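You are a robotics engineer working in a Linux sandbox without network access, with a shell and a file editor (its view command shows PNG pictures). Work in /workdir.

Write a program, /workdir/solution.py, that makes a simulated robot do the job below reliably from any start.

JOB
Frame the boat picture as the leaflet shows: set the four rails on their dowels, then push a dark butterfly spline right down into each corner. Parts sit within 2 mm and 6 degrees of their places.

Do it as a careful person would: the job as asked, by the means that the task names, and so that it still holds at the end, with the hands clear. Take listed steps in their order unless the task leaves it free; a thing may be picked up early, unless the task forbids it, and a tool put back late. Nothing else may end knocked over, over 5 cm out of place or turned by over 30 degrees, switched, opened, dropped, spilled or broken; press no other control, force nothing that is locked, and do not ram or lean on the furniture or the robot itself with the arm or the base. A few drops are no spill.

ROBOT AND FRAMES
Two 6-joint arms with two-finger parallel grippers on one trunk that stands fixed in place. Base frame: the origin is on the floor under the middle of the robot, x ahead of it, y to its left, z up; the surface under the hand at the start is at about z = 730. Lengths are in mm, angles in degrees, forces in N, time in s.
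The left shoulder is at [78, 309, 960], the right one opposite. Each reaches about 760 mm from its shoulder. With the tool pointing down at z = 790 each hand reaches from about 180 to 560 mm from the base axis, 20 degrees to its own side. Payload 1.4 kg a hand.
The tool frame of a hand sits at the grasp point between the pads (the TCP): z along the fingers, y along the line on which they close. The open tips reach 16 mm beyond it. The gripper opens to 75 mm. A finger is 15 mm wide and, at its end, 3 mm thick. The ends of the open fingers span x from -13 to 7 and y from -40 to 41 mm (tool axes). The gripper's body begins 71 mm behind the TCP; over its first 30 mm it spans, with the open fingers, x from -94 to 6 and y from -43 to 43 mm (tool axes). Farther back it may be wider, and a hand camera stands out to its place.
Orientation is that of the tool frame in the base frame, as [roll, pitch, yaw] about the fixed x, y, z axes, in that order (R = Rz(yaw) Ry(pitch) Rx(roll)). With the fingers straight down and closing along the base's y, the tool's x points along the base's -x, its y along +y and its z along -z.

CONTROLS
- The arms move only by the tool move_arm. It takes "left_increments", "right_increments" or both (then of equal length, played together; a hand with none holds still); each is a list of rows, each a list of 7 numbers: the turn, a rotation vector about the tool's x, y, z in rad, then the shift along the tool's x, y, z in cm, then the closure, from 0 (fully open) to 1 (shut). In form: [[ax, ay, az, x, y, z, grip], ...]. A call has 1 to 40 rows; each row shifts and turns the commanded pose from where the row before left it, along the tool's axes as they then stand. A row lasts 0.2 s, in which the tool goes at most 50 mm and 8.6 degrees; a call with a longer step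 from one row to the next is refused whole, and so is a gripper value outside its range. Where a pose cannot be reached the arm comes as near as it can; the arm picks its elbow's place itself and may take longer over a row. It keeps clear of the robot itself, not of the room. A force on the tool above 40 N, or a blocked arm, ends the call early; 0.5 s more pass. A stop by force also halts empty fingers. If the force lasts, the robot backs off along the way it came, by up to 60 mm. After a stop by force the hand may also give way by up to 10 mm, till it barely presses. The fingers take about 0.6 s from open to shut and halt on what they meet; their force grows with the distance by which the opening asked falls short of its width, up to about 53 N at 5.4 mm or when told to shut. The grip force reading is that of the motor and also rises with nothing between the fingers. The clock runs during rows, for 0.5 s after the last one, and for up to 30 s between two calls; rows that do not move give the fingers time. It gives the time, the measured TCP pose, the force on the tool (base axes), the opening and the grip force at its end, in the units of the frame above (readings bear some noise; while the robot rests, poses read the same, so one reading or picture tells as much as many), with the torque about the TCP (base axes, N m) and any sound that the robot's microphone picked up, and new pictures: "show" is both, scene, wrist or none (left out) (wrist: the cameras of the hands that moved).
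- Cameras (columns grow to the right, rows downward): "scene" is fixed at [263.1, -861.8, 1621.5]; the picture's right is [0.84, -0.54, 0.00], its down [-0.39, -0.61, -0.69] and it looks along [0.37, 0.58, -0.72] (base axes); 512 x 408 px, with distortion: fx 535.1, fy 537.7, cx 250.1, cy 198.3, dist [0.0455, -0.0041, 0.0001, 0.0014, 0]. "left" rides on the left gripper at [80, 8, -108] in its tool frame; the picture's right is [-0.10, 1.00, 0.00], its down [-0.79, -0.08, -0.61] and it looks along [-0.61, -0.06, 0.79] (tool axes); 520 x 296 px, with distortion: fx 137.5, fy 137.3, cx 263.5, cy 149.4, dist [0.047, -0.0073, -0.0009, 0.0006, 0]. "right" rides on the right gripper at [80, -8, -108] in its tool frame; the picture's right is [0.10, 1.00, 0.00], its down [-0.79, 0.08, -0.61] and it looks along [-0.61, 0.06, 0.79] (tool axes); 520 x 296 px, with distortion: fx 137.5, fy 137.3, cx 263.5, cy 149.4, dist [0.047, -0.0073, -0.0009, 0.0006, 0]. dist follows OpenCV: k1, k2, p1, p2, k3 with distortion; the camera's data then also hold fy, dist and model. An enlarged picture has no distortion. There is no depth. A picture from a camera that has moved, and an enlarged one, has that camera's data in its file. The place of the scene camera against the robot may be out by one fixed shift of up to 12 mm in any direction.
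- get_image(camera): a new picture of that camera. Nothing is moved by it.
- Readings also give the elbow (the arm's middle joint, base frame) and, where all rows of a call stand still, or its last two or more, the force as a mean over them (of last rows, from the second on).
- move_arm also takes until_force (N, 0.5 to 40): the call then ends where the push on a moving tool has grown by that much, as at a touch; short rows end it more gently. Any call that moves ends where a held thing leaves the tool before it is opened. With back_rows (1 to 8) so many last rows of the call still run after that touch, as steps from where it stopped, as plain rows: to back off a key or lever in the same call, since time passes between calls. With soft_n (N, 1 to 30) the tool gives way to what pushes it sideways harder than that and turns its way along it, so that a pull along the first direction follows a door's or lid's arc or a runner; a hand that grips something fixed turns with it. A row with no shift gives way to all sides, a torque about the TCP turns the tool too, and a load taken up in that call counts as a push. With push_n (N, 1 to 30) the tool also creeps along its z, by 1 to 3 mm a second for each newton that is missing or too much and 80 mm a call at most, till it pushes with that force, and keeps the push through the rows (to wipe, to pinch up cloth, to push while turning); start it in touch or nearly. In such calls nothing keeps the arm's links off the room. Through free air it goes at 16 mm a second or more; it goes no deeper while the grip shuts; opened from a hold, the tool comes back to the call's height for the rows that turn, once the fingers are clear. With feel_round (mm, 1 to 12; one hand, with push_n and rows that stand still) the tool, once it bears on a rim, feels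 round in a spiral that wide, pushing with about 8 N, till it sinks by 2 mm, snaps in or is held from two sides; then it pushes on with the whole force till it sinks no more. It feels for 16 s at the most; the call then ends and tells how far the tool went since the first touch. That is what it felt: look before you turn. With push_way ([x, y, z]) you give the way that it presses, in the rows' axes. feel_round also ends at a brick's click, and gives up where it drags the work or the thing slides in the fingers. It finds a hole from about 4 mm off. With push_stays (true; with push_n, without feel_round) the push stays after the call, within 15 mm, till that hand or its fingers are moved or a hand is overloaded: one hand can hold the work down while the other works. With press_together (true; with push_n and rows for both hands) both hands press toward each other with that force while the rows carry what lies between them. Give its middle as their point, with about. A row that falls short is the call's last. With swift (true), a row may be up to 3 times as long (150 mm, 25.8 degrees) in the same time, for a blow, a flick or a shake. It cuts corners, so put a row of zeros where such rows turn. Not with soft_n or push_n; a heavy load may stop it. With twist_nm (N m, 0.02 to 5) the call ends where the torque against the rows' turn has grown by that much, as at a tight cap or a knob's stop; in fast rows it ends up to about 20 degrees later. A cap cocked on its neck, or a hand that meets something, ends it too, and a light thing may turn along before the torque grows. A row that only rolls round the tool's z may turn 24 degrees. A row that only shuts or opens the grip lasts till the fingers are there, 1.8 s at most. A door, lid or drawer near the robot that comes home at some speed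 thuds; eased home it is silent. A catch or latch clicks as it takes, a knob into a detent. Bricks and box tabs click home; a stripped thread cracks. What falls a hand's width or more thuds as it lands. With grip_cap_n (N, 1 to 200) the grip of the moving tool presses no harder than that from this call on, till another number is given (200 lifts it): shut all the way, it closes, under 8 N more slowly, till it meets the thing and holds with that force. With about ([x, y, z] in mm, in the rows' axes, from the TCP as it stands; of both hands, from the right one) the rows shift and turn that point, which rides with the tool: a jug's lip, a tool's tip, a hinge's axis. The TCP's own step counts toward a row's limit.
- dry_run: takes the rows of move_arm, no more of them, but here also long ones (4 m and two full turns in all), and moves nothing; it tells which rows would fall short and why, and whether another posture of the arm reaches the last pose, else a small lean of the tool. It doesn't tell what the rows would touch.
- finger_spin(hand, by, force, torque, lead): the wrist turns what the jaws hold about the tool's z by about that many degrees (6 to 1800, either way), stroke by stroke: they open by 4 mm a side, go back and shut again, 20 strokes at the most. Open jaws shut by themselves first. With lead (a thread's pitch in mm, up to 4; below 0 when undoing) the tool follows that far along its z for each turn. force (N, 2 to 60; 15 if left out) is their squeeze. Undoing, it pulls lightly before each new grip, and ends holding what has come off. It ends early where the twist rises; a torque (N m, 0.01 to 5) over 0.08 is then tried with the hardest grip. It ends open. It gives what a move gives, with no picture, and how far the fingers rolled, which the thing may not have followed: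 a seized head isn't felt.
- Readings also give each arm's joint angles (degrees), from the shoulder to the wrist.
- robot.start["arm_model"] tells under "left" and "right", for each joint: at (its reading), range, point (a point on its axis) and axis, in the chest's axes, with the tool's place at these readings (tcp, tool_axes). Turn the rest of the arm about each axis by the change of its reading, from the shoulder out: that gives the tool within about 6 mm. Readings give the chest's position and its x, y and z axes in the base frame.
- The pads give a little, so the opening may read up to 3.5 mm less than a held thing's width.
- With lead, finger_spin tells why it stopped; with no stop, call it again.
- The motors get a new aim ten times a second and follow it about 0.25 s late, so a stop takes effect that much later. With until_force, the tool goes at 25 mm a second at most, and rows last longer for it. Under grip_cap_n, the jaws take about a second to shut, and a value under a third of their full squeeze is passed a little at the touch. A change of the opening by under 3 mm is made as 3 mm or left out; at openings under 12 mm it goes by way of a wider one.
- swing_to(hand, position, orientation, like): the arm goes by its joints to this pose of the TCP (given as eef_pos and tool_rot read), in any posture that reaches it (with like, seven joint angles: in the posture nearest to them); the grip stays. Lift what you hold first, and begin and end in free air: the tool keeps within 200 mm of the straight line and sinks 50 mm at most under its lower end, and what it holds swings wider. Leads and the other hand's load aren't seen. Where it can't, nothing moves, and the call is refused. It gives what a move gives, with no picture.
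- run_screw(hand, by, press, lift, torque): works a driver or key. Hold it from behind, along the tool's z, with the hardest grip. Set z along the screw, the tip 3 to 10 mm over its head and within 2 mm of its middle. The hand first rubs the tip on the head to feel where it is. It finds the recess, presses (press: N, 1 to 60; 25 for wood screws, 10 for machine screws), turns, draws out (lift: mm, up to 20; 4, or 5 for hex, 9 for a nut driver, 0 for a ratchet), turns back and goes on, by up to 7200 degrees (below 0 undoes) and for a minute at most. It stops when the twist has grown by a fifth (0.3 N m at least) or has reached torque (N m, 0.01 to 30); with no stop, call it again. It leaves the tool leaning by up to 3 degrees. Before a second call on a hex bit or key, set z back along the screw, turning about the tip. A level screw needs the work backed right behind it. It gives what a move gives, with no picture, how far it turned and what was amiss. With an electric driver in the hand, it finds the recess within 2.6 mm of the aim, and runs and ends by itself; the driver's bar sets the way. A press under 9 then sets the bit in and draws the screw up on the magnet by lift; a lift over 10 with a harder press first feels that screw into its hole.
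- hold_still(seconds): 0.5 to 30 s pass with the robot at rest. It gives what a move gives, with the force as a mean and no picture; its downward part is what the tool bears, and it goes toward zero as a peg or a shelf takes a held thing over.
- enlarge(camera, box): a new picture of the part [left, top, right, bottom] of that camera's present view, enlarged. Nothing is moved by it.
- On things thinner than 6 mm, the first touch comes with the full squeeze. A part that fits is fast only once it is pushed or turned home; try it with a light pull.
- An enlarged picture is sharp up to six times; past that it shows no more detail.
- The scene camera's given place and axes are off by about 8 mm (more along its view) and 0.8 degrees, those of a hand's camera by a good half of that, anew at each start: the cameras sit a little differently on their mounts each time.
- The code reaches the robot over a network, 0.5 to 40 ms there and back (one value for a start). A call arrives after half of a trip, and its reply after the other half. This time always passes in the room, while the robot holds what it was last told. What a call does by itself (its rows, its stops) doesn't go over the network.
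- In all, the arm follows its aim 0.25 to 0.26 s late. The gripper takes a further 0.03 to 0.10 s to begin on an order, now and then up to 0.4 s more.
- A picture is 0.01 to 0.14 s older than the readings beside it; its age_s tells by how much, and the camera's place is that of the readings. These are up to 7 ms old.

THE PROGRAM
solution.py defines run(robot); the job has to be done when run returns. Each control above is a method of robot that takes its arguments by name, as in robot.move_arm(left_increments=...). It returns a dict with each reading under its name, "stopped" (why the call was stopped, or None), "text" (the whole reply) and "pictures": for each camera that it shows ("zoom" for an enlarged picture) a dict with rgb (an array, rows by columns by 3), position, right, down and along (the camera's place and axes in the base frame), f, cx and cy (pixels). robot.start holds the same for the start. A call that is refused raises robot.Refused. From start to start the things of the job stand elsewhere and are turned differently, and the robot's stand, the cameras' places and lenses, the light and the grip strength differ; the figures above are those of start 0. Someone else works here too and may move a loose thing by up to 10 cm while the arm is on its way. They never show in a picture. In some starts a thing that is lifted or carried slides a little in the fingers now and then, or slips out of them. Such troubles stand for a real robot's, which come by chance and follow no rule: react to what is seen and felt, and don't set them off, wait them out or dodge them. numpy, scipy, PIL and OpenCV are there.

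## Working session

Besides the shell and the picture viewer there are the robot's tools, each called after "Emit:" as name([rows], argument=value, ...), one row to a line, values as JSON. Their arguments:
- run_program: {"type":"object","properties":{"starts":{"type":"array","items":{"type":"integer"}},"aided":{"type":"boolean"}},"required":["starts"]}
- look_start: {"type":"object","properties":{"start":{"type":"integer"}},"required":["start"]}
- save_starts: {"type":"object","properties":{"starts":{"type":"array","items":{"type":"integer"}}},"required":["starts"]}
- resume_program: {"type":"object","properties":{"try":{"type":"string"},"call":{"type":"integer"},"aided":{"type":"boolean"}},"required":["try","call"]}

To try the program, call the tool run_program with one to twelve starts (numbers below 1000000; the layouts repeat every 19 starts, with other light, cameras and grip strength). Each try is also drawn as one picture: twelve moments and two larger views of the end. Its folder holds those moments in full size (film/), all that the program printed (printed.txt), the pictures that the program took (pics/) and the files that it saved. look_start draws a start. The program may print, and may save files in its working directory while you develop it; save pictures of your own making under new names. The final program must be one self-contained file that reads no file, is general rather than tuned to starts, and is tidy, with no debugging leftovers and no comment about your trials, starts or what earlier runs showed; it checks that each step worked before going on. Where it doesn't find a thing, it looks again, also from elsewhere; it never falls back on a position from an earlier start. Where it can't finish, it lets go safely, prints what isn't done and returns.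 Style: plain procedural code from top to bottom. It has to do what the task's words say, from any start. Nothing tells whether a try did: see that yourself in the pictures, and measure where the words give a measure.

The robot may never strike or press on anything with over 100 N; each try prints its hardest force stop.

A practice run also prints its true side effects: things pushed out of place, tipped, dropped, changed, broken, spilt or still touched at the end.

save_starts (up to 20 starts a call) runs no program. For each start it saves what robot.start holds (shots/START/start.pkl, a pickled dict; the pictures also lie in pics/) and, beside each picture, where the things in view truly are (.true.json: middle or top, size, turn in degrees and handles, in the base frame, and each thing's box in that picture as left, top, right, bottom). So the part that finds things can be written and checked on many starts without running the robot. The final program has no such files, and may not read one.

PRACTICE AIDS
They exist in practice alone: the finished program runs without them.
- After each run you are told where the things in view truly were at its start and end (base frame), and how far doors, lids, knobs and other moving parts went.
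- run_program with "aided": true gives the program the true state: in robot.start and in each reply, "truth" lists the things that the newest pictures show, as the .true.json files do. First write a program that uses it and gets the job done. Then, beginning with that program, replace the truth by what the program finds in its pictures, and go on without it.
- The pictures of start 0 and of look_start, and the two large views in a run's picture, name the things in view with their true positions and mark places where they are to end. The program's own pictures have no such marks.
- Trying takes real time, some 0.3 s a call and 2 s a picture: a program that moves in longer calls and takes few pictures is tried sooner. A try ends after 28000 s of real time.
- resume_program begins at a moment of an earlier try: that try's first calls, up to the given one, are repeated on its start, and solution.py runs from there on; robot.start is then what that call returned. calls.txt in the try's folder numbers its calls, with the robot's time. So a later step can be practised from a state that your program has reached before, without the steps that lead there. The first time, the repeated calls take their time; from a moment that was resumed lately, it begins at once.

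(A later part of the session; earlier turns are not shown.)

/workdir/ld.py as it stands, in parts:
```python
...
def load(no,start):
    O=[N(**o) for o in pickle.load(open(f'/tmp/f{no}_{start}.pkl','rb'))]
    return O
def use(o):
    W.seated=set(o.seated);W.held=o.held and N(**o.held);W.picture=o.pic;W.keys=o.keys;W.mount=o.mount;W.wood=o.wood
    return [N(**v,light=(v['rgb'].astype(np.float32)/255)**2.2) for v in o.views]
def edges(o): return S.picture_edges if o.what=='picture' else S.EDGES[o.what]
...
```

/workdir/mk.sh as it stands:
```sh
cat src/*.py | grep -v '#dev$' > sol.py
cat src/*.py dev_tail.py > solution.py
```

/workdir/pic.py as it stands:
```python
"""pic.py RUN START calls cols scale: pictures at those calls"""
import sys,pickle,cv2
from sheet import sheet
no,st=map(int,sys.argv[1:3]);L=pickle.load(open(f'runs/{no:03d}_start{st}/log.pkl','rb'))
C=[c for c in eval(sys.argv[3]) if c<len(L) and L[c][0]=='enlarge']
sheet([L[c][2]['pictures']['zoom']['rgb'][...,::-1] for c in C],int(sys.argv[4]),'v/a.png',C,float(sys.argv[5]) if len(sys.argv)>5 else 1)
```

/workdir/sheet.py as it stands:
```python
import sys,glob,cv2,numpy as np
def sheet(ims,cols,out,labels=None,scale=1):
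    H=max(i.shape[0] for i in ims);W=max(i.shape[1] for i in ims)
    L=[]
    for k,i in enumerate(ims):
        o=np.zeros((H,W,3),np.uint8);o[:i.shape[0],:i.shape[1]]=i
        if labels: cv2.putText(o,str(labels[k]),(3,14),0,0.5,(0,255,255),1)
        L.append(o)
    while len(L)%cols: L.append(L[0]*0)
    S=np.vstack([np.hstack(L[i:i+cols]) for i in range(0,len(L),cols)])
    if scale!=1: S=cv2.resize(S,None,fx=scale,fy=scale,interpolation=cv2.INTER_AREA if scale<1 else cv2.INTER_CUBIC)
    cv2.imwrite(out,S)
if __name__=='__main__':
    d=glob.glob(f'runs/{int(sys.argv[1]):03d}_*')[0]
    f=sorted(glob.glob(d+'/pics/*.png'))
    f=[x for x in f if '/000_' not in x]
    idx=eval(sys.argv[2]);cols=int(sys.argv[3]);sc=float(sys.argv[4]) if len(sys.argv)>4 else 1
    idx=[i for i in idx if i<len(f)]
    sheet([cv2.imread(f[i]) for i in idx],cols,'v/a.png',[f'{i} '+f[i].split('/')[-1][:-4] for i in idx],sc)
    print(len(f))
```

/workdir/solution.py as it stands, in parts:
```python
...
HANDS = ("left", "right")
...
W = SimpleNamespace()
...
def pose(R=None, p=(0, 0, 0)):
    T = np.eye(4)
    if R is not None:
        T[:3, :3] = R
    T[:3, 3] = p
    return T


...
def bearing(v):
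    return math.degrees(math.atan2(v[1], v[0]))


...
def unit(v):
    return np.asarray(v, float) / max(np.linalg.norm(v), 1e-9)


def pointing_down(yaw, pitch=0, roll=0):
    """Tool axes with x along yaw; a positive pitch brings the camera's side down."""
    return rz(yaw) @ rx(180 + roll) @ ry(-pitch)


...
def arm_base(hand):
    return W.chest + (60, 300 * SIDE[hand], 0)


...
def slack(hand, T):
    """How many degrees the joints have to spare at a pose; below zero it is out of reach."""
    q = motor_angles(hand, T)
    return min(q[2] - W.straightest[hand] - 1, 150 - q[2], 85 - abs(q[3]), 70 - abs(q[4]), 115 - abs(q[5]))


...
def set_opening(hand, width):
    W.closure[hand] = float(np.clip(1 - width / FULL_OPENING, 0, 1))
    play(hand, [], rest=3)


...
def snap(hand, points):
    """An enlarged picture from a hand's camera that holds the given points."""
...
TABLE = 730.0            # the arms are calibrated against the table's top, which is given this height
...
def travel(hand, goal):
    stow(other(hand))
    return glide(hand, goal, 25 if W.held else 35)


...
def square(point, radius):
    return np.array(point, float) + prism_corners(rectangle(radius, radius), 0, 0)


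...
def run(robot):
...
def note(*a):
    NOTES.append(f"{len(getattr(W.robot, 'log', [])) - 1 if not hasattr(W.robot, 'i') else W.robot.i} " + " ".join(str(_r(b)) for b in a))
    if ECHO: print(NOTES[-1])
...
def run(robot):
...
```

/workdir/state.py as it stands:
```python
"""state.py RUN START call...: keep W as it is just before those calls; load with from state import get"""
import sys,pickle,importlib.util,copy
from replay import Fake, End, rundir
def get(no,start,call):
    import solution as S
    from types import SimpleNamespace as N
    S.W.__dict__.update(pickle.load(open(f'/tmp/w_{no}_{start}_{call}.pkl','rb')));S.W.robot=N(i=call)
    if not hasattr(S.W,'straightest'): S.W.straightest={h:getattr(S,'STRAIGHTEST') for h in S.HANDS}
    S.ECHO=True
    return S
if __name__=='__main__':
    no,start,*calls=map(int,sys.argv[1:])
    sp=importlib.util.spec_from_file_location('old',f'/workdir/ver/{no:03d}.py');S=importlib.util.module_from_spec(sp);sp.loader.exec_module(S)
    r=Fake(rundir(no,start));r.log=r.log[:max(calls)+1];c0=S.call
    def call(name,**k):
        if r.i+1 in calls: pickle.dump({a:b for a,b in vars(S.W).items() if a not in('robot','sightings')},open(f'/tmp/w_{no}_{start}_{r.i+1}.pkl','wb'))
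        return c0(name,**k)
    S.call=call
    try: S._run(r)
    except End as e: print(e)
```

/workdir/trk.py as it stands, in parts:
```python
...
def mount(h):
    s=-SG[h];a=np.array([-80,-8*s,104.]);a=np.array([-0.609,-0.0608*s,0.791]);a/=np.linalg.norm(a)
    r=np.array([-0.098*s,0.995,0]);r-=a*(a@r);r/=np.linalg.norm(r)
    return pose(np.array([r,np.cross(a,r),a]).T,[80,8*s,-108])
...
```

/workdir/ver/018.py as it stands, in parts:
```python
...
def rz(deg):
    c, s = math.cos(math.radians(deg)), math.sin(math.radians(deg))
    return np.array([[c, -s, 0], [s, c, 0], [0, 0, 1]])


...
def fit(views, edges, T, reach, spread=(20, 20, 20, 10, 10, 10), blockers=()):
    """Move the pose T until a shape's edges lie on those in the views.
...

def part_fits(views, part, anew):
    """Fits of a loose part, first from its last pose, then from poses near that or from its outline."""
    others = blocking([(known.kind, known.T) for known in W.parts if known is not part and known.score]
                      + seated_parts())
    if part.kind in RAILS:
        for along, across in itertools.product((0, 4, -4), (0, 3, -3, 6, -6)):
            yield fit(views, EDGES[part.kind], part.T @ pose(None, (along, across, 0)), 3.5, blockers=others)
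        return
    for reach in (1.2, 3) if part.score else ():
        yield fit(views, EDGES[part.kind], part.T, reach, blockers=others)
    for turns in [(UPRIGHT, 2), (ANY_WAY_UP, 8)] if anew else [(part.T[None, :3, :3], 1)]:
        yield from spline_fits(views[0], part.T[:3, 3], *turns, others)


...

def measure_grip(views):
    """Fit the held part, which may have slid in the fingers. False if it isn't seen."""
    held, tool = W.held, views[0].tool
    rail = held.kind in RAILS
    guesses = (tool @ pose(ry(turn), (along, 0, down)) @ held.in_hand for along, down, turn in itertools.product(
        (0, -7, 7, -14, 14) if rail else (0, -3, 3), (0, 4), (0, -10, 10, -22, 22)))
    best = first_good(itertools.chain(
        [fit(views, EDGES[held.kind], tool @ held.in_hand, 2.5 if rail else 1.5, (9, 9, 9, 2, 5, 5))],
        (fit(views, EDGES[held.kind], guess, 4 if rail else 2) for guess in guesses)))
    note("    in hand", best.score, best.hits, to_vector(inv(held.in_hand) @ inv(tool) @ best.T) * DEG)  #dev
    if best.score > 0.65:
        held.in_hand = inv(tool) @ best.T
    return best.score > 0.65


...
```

View /workdir/runs/018_start68/film.png

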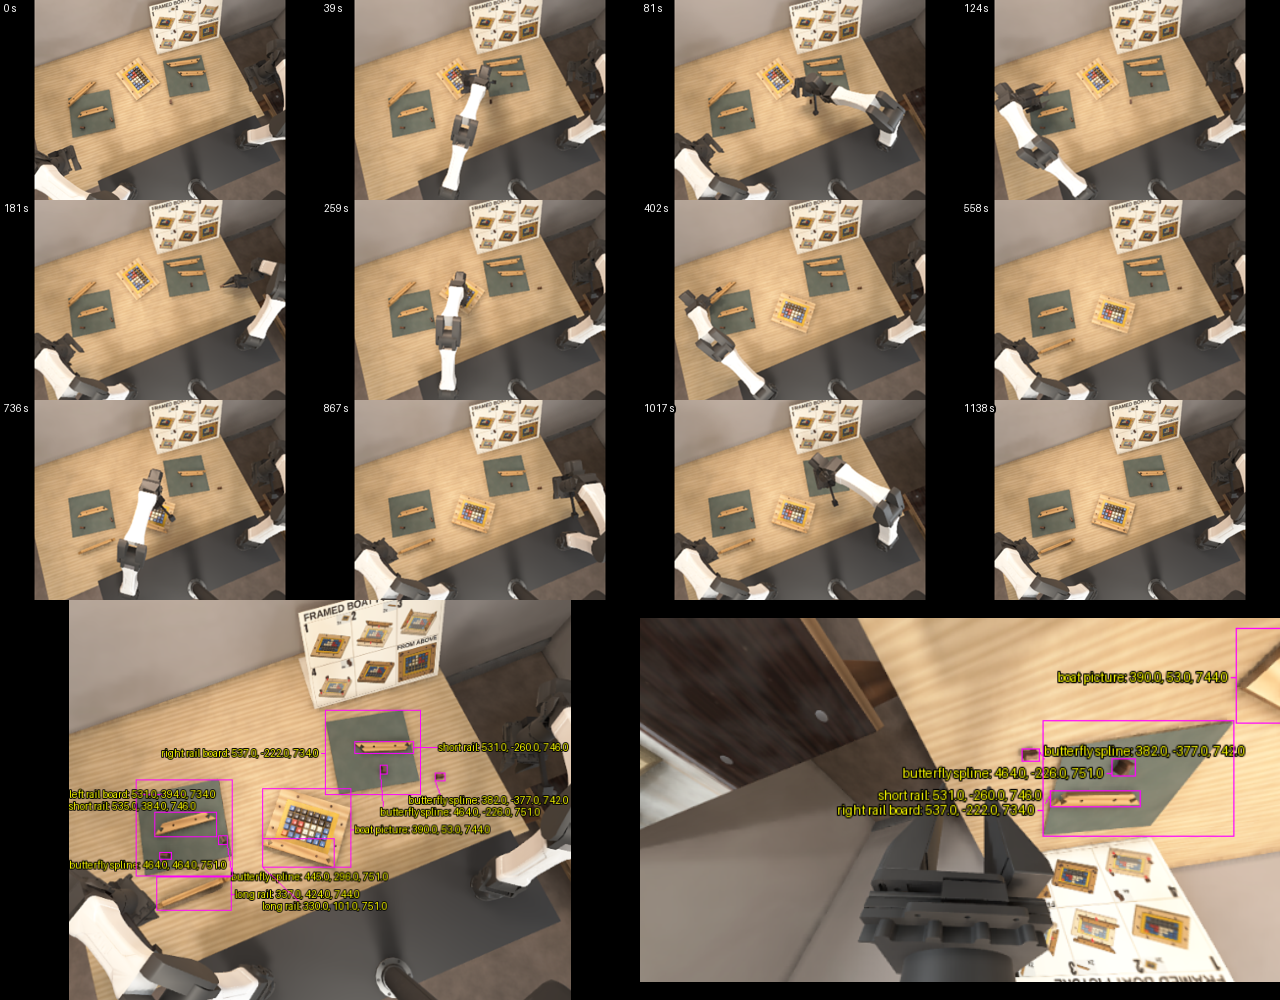

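```bash
cd /workdir; grep -n enlarge runs/018_start68/calls.txt | awk '{print $1}' | cut -d: -f2 | awk '$1>305 && $1<365' | tr '\n' ' '; python pic.py 18 68 "list(range(305,340))" 3 0.82
```

```text
306 309 310 321 323 325 327 329 331 333 335 337 340 342 344 346 348 350 352 355 358 361 364 
```

View /workdir/v/a.png

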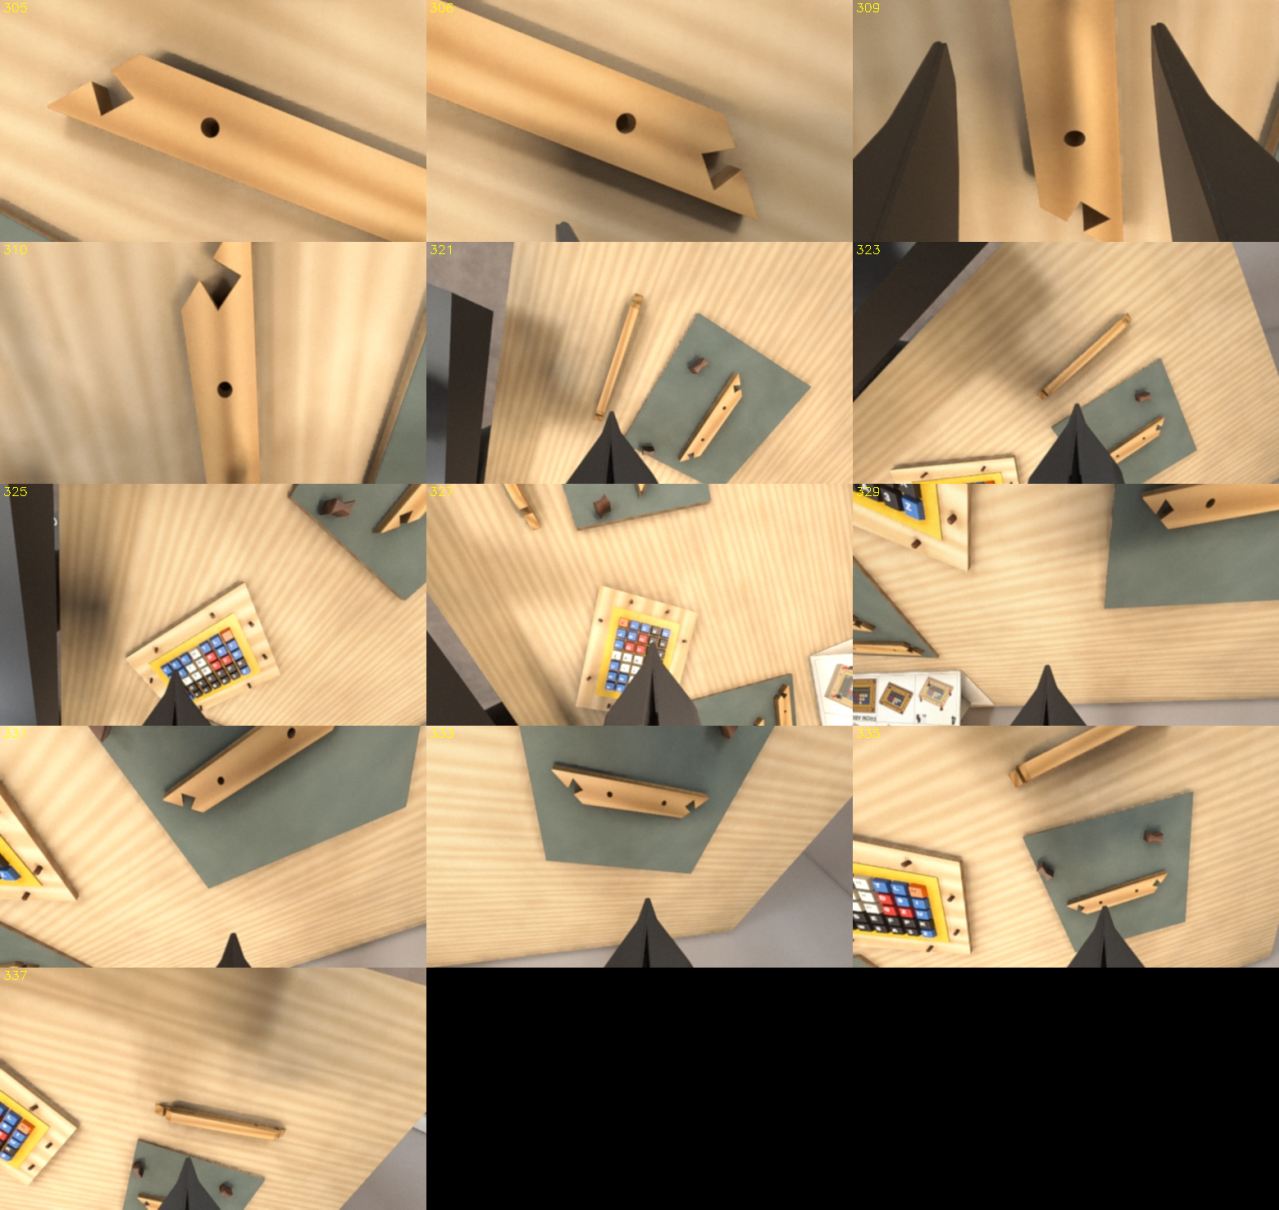

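```bash
cd /workdir; grep -B3 LOST runs/*/notes.txt | grep -E "LOST|STOPPED" | cut -c1-140; cat replay.py; cat ed.py; cat grab.py ld.py
```

```text
runs/014_start11/notes.txt-512 STOPPED stopped in row 8 (right hand): the held thing left the tool; the commanded pose is now the measured o
runs/014_start11/notes.txt:514 LOST [557.7, -270.1, 809.1]
runs/015_start39/notes.txt-946 STOPPED stopped in row 7 (left hand): the held thing left the tool; the commanded pose is now the measured on
runs/015_start39/notes.txt:948 LOST [389.6, 321.3, 803.8]
runs/017_start37/notes.txt-367 STOPPED stopped in row 8 (right hand): the held thing left the tool; the commanded pose is now the measured o
runs/017_start37/notes.txt:369 LOST [380.3, -374.3, 798.3]
runs/017_start39/notes.txt-299 STOPPED stopped in row 9 (left hand): the held thing left the tool; the commanded pose is now the measured on
runs/017_start39/notes.txt:301 LOST [343.3, 290.2, 810.0]
runs/018_start68/notes.txt-317 STOPPED stopped in row 8 (left hand): the held thing left the tool; the commanded pose is now the measured on
runs/018_start68/notes.txt:319 LOST [340.9, 427.6, 799.7]
"""offline replay: python3 replay.py RUNDIR"""
import pickle,sys,glob,importlib,numpy as np
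class End(BaseException): pass
class Fake:
    class Refused(Exception): pass
    def __init__(s,d,strict=True):
        s.log=pickle.load(open(d+'/log.pkl','rb'));s.start=s.log[0][2];s.i=0
    def __getattr__(s,n):
        def f(**k):
            s.i+=1
            if s.i>=len(s.log): raise End('log ended')
            if s.log[s.i][0]!=n: raise End(f'diverged at {s.i}: {n} vs {s.log[s.i][0]}')
            return s.log[s.i][2]
        return f
def rundir(no,start=None): return glob.glob(f'/workdir/runs/{int(no):03d}_start{start if start is not None else "*"}')[0]
if __name__=='__main__':
    import solution as S
    try: S._run(Fake(rundir(*sys.argv[1:3])))
    except End as e: print(e)
def sub(f,a,b):
    f='/workdir/src/'+f+'.py' if '/' not in f else f
    s=open(f).read(); assert s.count(a)==1,(f,a,s.count(a)); open(f,'w').write(s.replace(a,b))
def func(f,name,new):
    """replace a whole top-level function"""
    import re
    f='/workdir/src/'+f+'.py'
    s=open(f).read(); m=re.search(r'^def '+name+r'\(.*?(?=^\S|\Z)',s,re.S|re.M); assert m,(f,name)
    m=re.search(r'^def '+name+r'\(.*?\n(?=\n\n\S|\n*\Z)',s,re.S|re.M)
    new=new.strip('\n')
    open(f,'w').write(s[:m.start()]+(new+'\n'+s[m.end():] if new else s[m.end()+2:]))
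"""python3 grab.py NO START: keep every fit of a run (views, start pose, result) in /tmp/fNO_START.pkl"""
import sys,copy
from rp import *
no,start=map(int,sys.argv[1:3])
d=rundir(no,start)
sp=importlib.util.spec_from_file_location('old',f'/workdir/ver/{no:03d}.py');S=importlib.util.module_from_spec(sp);sp.loader.exec_module(S)
r=Fake(d);out=[];fit=S.fit;V={}
names={id(S.picture_edges):'picture',id(S.finger_edges):'finger',**{id(e):k for k,e in S.EDGES.items()}}
def spy(views,edges,T,reach,spread=(20,20,20,10,10,10),blockers=(),**k):
    res=fit(views,edges,T,reach,spread,blockers,**k)
    for v in views:
        if id(v) not in V: V[id(v)]=(v,{a:b for a,b in vars(v).items() if a!='light'})
    out.append(dict(call=r.i,who=sys._getframe(1).f_code.co_name,what=names[id(edges)],views=[V[id(v)][1] for v in views],T=T,reach=reach,spread=spread,blockers=blockers,res=res.T,score=res.score,hits=res.hits,
      seated=set(S.W.seated),held=S.W.held and vars(copy.deepcopy(S.W.held)),pic=S.W.picture,keys=S.W.keys,mount=dict(S.W.mount),wood=dict(S.W.wood)))
    return res
S.fit=spy
try: S._run(r)
except End as e: print(e)
pickle.dump(out,open(f'/tmp/f{no}_{start}.pkl','wb'))
import solution as S, pickle, numpy as np, cv2, time
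from types import SimpleNamespace as N
from sheet import sheet
W=S.W; W.robot=N()
def load(no,start):
    O=[N(**o) for o in pickle.load(open(f'/tmp/f{no}_{start}.pkl','rb'))]
    return O
def use(o):
    W.seated=set(o.seated);W.held=o.held and N(**o.held);W.picture=o.pic;W.keys=o.keys;W.mount=o.mount;W.wood=o.wood
    return [N(**v,light=(v['rgb'].astype(np.float32)/255)**2.2) for v in o.views]
def edges(o): return S.picture_edges if o.what=='picture' else S.EDGES[o.what]
def draw(view,e,T,blockers=(),sc=1.5,crop=None,gain=1):
    im=cv2.resize((255*(view.rgb[...,::-1]/255)**gain).astype(np.uint8),None,fx=sc,fy=sc,interpolation=cv2.INTER_CUBIC)
    if e is not None:
      A=e(view,S.apply(S.inv(T),view.T[:3,3]),False)
      for place,prism in blockers: A=A[~S.hidden(S.apply(S.inv(place)@T,A[:,:3]),S.apply(S.inv(place),view.T[:3,3]),*prism)]
      A,found,n,w=S.find_edges(view,S.inv(view.T)@T,A,2)
      u=S.project(view,S.apply(T,A[:,:3]));er=abs(((found-u)*n).sum(1))
      for p,k in zip(u,(er<1)&(w>0)): cv2.circle(im,tuple(int(x) for x in ((p+.5)*sc-.5)*8),9,(0,255,0) if k else (255,0,255),-1,cv2.LINE_AA,3)
    if crop:
        c=(S.project(view,T[None,:3,3])[0]*sc).astype(int);im=cv2.getRectSubPix(im,(2*crop,2*crop),(float(c[0]),float(c[1])))
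    return im
```

```bash
cd /workdir; cat > res.py <<'E'
"""res.py RUN START CALL bodyfile: solution.py that goes on, with the W of that run just before call CALL+1, with the body"""
import sys,pickle,base64,zlib,os,subprocess
no,st,call=map(int,sys.argv[1:4]);f=f'/tmp/w_{no}_{st}_{call+1}.pkl'
if not os.path.exists(f): subprocess.run(['python','state.py',str(no),str(st),str(call+1)])
d=pickle.load(open(f,'rb'));d.pop('now')
blob=base64.b64encode(zlib.compress(pickle.dumps(d))).decode()
os.system('sh mk.sh')
body=''.join('    '+l for l in open(sys.argv[4]))
open('solution.py','a').write(f'''

def _run(robot):
    import base64,zlib
    W.__dict__.update(pickle.loads(zlib.decompress(base64.b64decode("{blob}"))))
    W.robot, W.now, W.sightings = robot, robot.start, []
    robot.start = dict(robot.start, pictures={{h: call("get_image", camera=h)["pictures"][h] for h in HANDS}})
    W.now = robot.r.start
{body}
''')
E
cat > b1.py <<'E'
hand='left'
set_opening(hand,75)
p=np.array([338,425,744.])
for turn,pitch,roll,d in ((0,30,0,200),(0,30,0,340),(50,30,0,340),(-50,30,0,340),(0,-45,0,200),(-70,0,-35,200),(70,0,35,200),(-70,0,35,200),(70,0,-35,200)):
    R=pointing_down(bearing(p-arm_base(hand))+180+turn,pitch,roll)
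    ray=R@unit((-0.33,0,1))
    T=pose(R,p-d*ray-R@W.mount[hand][:3,3])
    note(turn,pitch,roll,ray,T[:3,3],slack(hand,T))
    if slack(hand,T)>0 and T[2,3]>TABLE+55 and T[0,3]>200:
        travel(hand,T)
        snap(hand,square(p,190))
        snap(hand,square(p+(0,55,0),50));snap(hand,square(p-(0,55,0),50))
E
python res.py 18 68 319 b1.py; grep -n "^31[5-9] \|^32[01] " runs/018_start68/calls.txt
```

```text
log ended
315:315 498.9 s move_arm
316:316 500.2 s move_arm
317:317 502.6 s move_arm
318:318 503.6 s hold_still
319:319 504.3 s swing_to
320:320 506.7 s move_arm
321:321 506.7 s enlarge
```

Emit:
resume_program(try="018_start68", call=319)

```text
start 68: the program ran to its end; ended at 521 s after 21 calls; force stops 0; side effects: none; picture: runs/019_start68/film.png
truly, at the start (base frame, mm): boat picture middle [630.0, 65.0, 744.0], turned 17.0 degrees; long rail middle [668.0, 417.0, 745.0], turned -64.0 degrees; short rail middle [535.0, 384.0, 746.0], turned -96.0 degrees; butterfly spline middle [464.0, 464.0, 751.0], turned 63.0 degrees; butterfly spline middle [445.0, 296.0, 751.0], turned 15.0 degrees; long rail middle [615.0, -239.0, 746.0], turned 77.0 degrees; short rail middle [531.0, -260.0, 746.0], turned 71.0 degrees; butterfly spline middle [416.0, -68.0, 741.0], turned -111.0 degrees; butterfly spline middle [464.0, -226.0, 751.0], turned -18.0 degrees; left rail board middle [531.0, 394.0, 734.0], turned -99.0 degrees; right rail board middle [537.0, -222.0, 734.0], turned -103.0 degrees
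truly, at the end (base frame, mm): boat picture middle [390.0, 53.0, 744.0], turned 52.0 degrees; long rail middle [337.0, 424.0, 744.0], turned 90.0 degrees; short rail middle [535.0, 384.0, 746.0], turned -96.0 degrees; butterfly spline middle [464.0, 464.0, 751.0], turned 63.0 degrees; butterfly spline middle [445.0, 296.0, 751.0], turned 15.0 degrees; long rail middle [615.0, -239.0, 746.0], turned 77.0 degrees; short rail middle [531.0, -260.0, 746.0], turned 71.0 degrees; butterfly spline middle [382.0, -377.0, 742.0], turned -102.0 degrees; butterfly spline middle [464.0, -226.0, 751.0], turned -18.0 degrees; left rail board middle [531.0, 394.0, 734.0], turned -99.0 degrees; right rail board middle [537.0, -222.0, 734.0], turned -103.0 degrees
calls 22 cpu 0 t 521.0
```

```bash
cd /workdir; cat runs/019_start68/notes.txt; python pic.py 19 68 "list(range(0,40))" 3 0.82
```

```text
3 0 30 0 [0.7, 0.3, -0.7] [317.4, 405.8, 823.6] 1.63
7 0 30 0 [0.7, 0.3, -0.7] [222.1, 362.9, 916.8] 1.81
8 HALTED ["left hand out of reach, approached as far as the arm can: row 4 (row 4: the arm would meet the robot's body; short by 24.0 mm and 0.0 degrees)"]
13 50 30 0 [0.2, 0.7, -0.7] [311.1, 296.3, 916.8] 25.62
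17 -50 30 0 [0.7, -0.3, -0.7] [216.0, 473.9, 916.8] 21.89
21 0 -45 0 [-0.4, -0.2, -0.9] [405.6, 445.5, 790.4] -43.47
21 -70 0 -35 [0.6, 0.2, -0.8] [310.5, 374.9, 806.2] -4.73
21 70 0 35 [0.5, 0.4, -0.8] [297.1, 438.7, 816.6] -2.89
21 -70 0 35 [-0.2, -0.6, -0.8] [378.2, 440.8, 816.6] -8.49
21 70 0 -35 [-0.6, 0.3, -0.8] [391.2, 445.7, 806.2] -11.44
```

View /workdir/v/a.png

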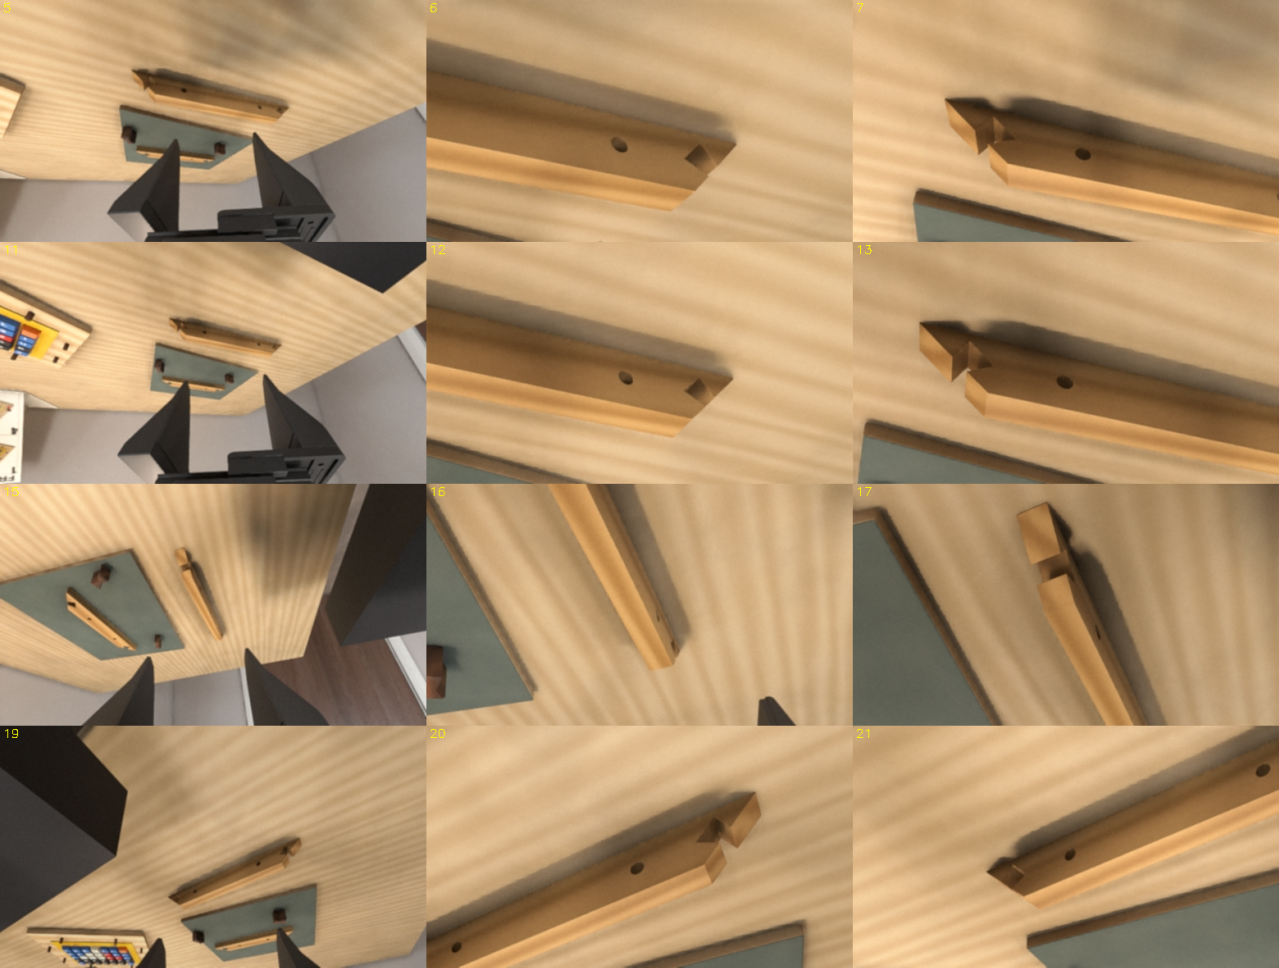

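```bash
cd /workdir; sed -i 's/keys=S.W.keys,//' grab.py; sed -i 's/W.keys=o.keys;//' ld.py; sh mk.sh
(for s in "18 14" "18 15" "18 17" "18 57" "18 68" "17 45"; do python grab.py $s >/dev/null; done) & (for s in "17 39" "17 48" "17 32" "17 37" "17 31"; do python grab.py $s > /dev/null; done); wait; ls -la /tmp/f1[78]_*; df -h /tmp /workdir | cat
```

```text
Shell command timed out.
Tool interaction exceeded 880.0 seconds.
```

```bash

```

```text
(no output)
```

```bash
cd /workdir; ps aux | grep grab | head; ls -la /tmp/f1* ; df -h /tmp /workdir | cat; free -g; du -sh runs
```

```text
agent     5975  0.0  0.0   4320  2664 ?        S    04:08   0:00 grep grab
-rw-r--r-- 1 agent agent 225314238 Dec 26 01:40 /tmp/f11_4.pkl
-rw-r--r-- 1 agent agent 265428833 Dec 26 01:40 /tmp/f11_5.pkl
-rw-r--r-- 1 agent agent 238115078 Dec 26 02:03 /tmp/f12_0.pkl
-rw-r--r-- 1 agent agent 147199925 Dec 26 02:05 /tmp/f12_6.pkl
-rw-r--r-- 1 agent agent 155236931 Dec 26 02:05 /tmp/f12_8.pkl
-rw-r--r-- 1 agent agent 185101451 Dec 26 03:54 /tmp/f17_32.pkl
-rw-r--r-- 1 agent agent 210654274 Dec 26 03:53 /tmp/f17_39.pkl
-rw-r--r-- 1 agent agent 162874522 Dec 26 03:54 /tmp/f17_48.pkl
Filesystem      Size  Used Avail Use% Mounted on
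/dev/vda        252G   11G   71G  13% /
/dev/vda        252G   11G   71G  13% /
               total        used        free      shared  buff/cache   available
Mem:               3           0           3           0           0           3
Swap:              0           0           0
7.4G	runs
```

```bash
cd /workdir; ls -la runs/018*/log.pkl; rm -f /tmp/f11_* /tmp/f12_*; sed -i 's/^no,start=map(int,sys.argv\[1:3\])/no,start,*until=map(int,sys.argv[1:])/; s/^r=Fake(d);out=\[\]/r=Fake(d);r.log=r.log[:until[0]] if until else r.log;out=[]/' grab.py; sed -i "s/    for v in views:/    if names[id(edges)]=='finger': return res\n    for v in views:/; s/V\[id(v)\]=(v,{a:b/V[id(v)]=(None,{a:b/" grab.py; python - <<'E'
s=open('/workdir/grab.py').read()
s=s.replace("if id(v) not in V: V[id(v)]=(None,{a:b for a,b in vars(v).items() if a!='light'})","if id(v.rgb) not in V: V[id(v.rgb)]=(None,{a:b for a,b in vars(v).items() if a!='light'})").replace("V[id(v)][1]","V[id(v.rgb)][1]")
open('/workdir/grab.py','w').write(s)
E
cat grab.py; time timeout 200 python grab.py 18 14 520;  time timeout 200 python grab.py 18 68
```

```text
-rw-r--r-- 1 agent agent 733907600 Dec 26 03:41 runs/018_start14/log.pkl
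-rw-r--r-- 1 agent agent 229378155 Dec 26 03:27 runs/018_start15/log.pkl
-rw-r--r-- 1 agent agent 144153466 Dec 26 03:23 runs/018_start17/log.pkl
-rw-r--r-- 1 agent agent 140362251 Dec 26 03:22 runs/018_start57/log.pkl
-rw-r--r-- 1 agent agent 116443166 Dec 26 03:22 runs/018_start68/log.pkl
-rw-r--r-- 1 agent agent   9432197 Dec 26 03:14 runs/018_start9/log.pkl
"""python3 grab.py NO START: keep every fit of a run (views, start pose, result) in /tmp/fNO_START.pkl"""
import sys,copy
from rp import *
no,start,*until=map(int,sys.argv[1:])
d=rundir(no,start)
sp=importlib.util.spec_from_file_location('old',f'/workdir/ver/{no:03d}.py');S=importlib.util.module_from_spec(sp);sp.loader.exec_module(S)
r=Fake(d);r.log=r.log[:until[0]] if until else r.log;out=[];fit=S.fit;V={}
names={id(S.picture_edges):'picture',id(S.finger_edges):'finger',**{id(e):k for k,e in S.EDGES.items()}}
def spy(views,edges,T,reach,spread=(20,20,20,10,10,10),blockers=(),**k):
    res=fit(views,edges,T,reach,spread,blockers,**k)
    if names[id(edges)]=='finger': return res
    for v in views:
        if id(v.rgb) not in V: V[id(v.rgb)]=(None,{a:b for a,b in vars(v).items() if a!='light'})
    out.append(dict(call=r.i,who=sys._getframe(1).f_code.co_name,what=names[id(edges)],views=[V[id(v.rgb)][1] for v in views],T=T,reach=reach,spread=spread,blockers=blockers,res=res.T,score=res.score,hits=res.hits,
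      seated=set(S.W.seated),held=S.W.held and vars(copy.deepcopy(S.W.held)),pic=S.W.picture,mount=dict(S.W.mount),wood=dict(S.W.wood)))
    return res
S.fit=spy
try: S._run(r)
except End as e: print(e)
pickle.dump(out,open(f'/tmp/f{no}_{start}.pkl','wb'))
log ended
Not in place: 1 long rail(s), 2 short rail(s), 4 spline(s).
real	1m3.449s
user	1m2.269s
sys	0m1.174s

real	1m5.324s
user	1m4.643s
sys	0m1.078s
```

```bash
cd /workdir; cat > fl.py <<'E'
from ld import *
import sys,glob,itertools
for f in sorted(glob.glob('/tmp/f1[78]_*.pkl')):
    no,st=f[6:-4].split('_');O=load(int(no),int(st));print(f)
    G={}
    for o in O:
        if o.what in S.RAILS and o.who in('part_fits','<genexpr>','measure_grip'): G.setdefault((o.call,o.who,len(o.views)),[]).append(o)
    out=[]
    for (c,who,n),g in G.items():
        if n<2: continue
        o=max(g,key=lambda o:o.score)
        if o.score<.6 or (o.held and c%5): continue
        v=use(o)
        r=S.fit(v,edges(o),o.res@S.pose(S.rz(180)),2.4,o.spread,o.blockers)
        out.append(f"{c}{'h' if o.held else 'p' if who=='part_fits' else 'i'}{o.what[0]}:{o.score:.2f}/{r.score:.2f}{'<<<' if r.score>o.score-0.05 else ''}")
    print(' '.join(out))
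    del O,G
E
timeout 400 python fl.py
```

```text
/tmp/f17_32.pkl
181pl:0.93/0.78 185pl:0.98/0.73 208pl:0.98/0.72 212pl:0.96/0.73 235hl:0.96/0.79 246il:0.93/0.75 250pl:0.86/0.71 254pl:1.00/0.86 265hl:1.00/0.81 281pl:0.96/0.69 285pl:0.99/0.76 300hl:0.98/0.83 315hl:0.99/0.87 322il:0.99/0.79 326ps:0.99/0.79 330ps:0.96/0.65 345hs:0.94/0.61 360hs:0.95/0.62 368is:0.94/0.73 372ps:1.00/0.71 376ps:0.95/0.72 385hs:0.95/0.65 395hs:0.98/0.66 420hs:0.97/0.73 445hs:0.99/0.78 458is:0.99/0.72 721il:0.97/0.91 739il:0.94/0.92<<< 746is:0.94/0.91<<< 751is:0.94/0.86 770is:0.97/0.91 777il:0.98/0.93<<<
/tmp/f17_39.pkl
197pl:0.97/0.82 201pl:0.96/0.89 219pl:0.94/0.81 223pl:0.98/0.77 234pl:0.90/0.79 238pl:0.98/0.74 254pl:0.97/0.80 258pl:0.97/0.72 285pl:0.99/0.74 289pl:0.99/0.75 306pl:0.99/0.78 310pl:0.98/0.79 325hl:0.97/0.83 343il:1.00/0.78 347pl:0.96/0.74 351pl:0.94/0.84 372pl:0.98/0.77 376pl:0.98/0.86 404pl:0.98/0.80 408pl:0.99/0.86 437pl:0.97/0.72 441pl:0.97/0.76 465hl:0.95/0.79 474il:0.98/0.78 478ps:1.00/0.79 482ps:0.98/0.71 500hs:0.98/0.67 515hs:0.97/0.67 540hs:0.99/0.68 552is:0.98/0.76 556ps:1.00/0.75 560ps:0.98/0.70 585hs:0.96/0.65 605hs:0.98/0.66 615hs:0.97/0.64 640hs:0.97/0.66 650hs:0.95/0.66 670hs:0.97/0.68 690is:0.96/0.75 897is:0.91/0.82 905il:0.97/0.90 909il:0.96/0.87 916is:0.91/0.85
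/tmp/f17_48.pkl
164pl:0.90/0.82 168pl:0.97/0.80 180hl:0.98/0.71 193pl:1.00/0.77 197pl:0.98/0.74 205hl:0.95/0.74 215hl:0.98/0.78 230hl:0.99/0.81 243il:0.99/0.78 247pl:0.97/0.75 251pl:0.95/0.75 279pl:0.99/0.69 283pl:0.95/0.79 305hl:0.98/0.81 321il:0.93/0.74 325ps:1.00/0.70 329ps:0.96/0.68 345hs:0.97/0.73 362is:0.95/0.72 366ps:1.00/0.76 370ps:0.98/0.72 380hs:0.98/0.60 390hs:0.97/0.60 405hs:0.97/0.63 417is:0.96/0.67 660il:0.97/0.91 667is:0.98/0.91 671is:0.92/0.85 679il:0.97/0.91
/tmp/f18_14.pkl
183pl:1.00/0.80 187pl:0.96/0.79 204pl:0.85/0.98<<< 208pl:0.77/0.98<<< 231pl:0.71/0.99<<< 234pl:0.82/0.99<<< 238pl:0.74/0.98<<< 260hl:0.82/0.98<<< 260hl:0.82/0.98<<< 275hl:0.83/0.99<<< 275hl:0.83/0.99<<< 284il:0.83/0.99<<< 288pl:0.94/0.75 292pl:0.99/0.79 305hl:0.94/0.79 317pl:0.99/0.75 321pl:0.98/0.78 330hl:0.96/0.69 340hl:0.98/0.67 365hl:0.98/0.68 390hl:0.99/0.71 395hl:0.98/0.72 410hl:0.98/0.69 435hl:0.99/0.72 460hl:0.99/0.68 477il:0.95/0.75 481ps:1.00/0.72 485ps:0.98/0.67 495hs:0.98/0.60 505hs:0.98/0.67
/tmp/f18_68.pkl
233pl:0.98/0.77 237pl:1.00/0.85 276pl:0.88/0.80 280pl:0.96/0.75 290hl:0.94/0.64 306pl:0.98/0.74 310pl:0.96/0.75 365pl:0.83/0.83<<< 369pl:0.99/0.74 394pl:1.00/0.69 398pl:0.96/0.72 410hl:0.95/0.73 425hl:0.95/0.69 433il:0.97/0.78
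```

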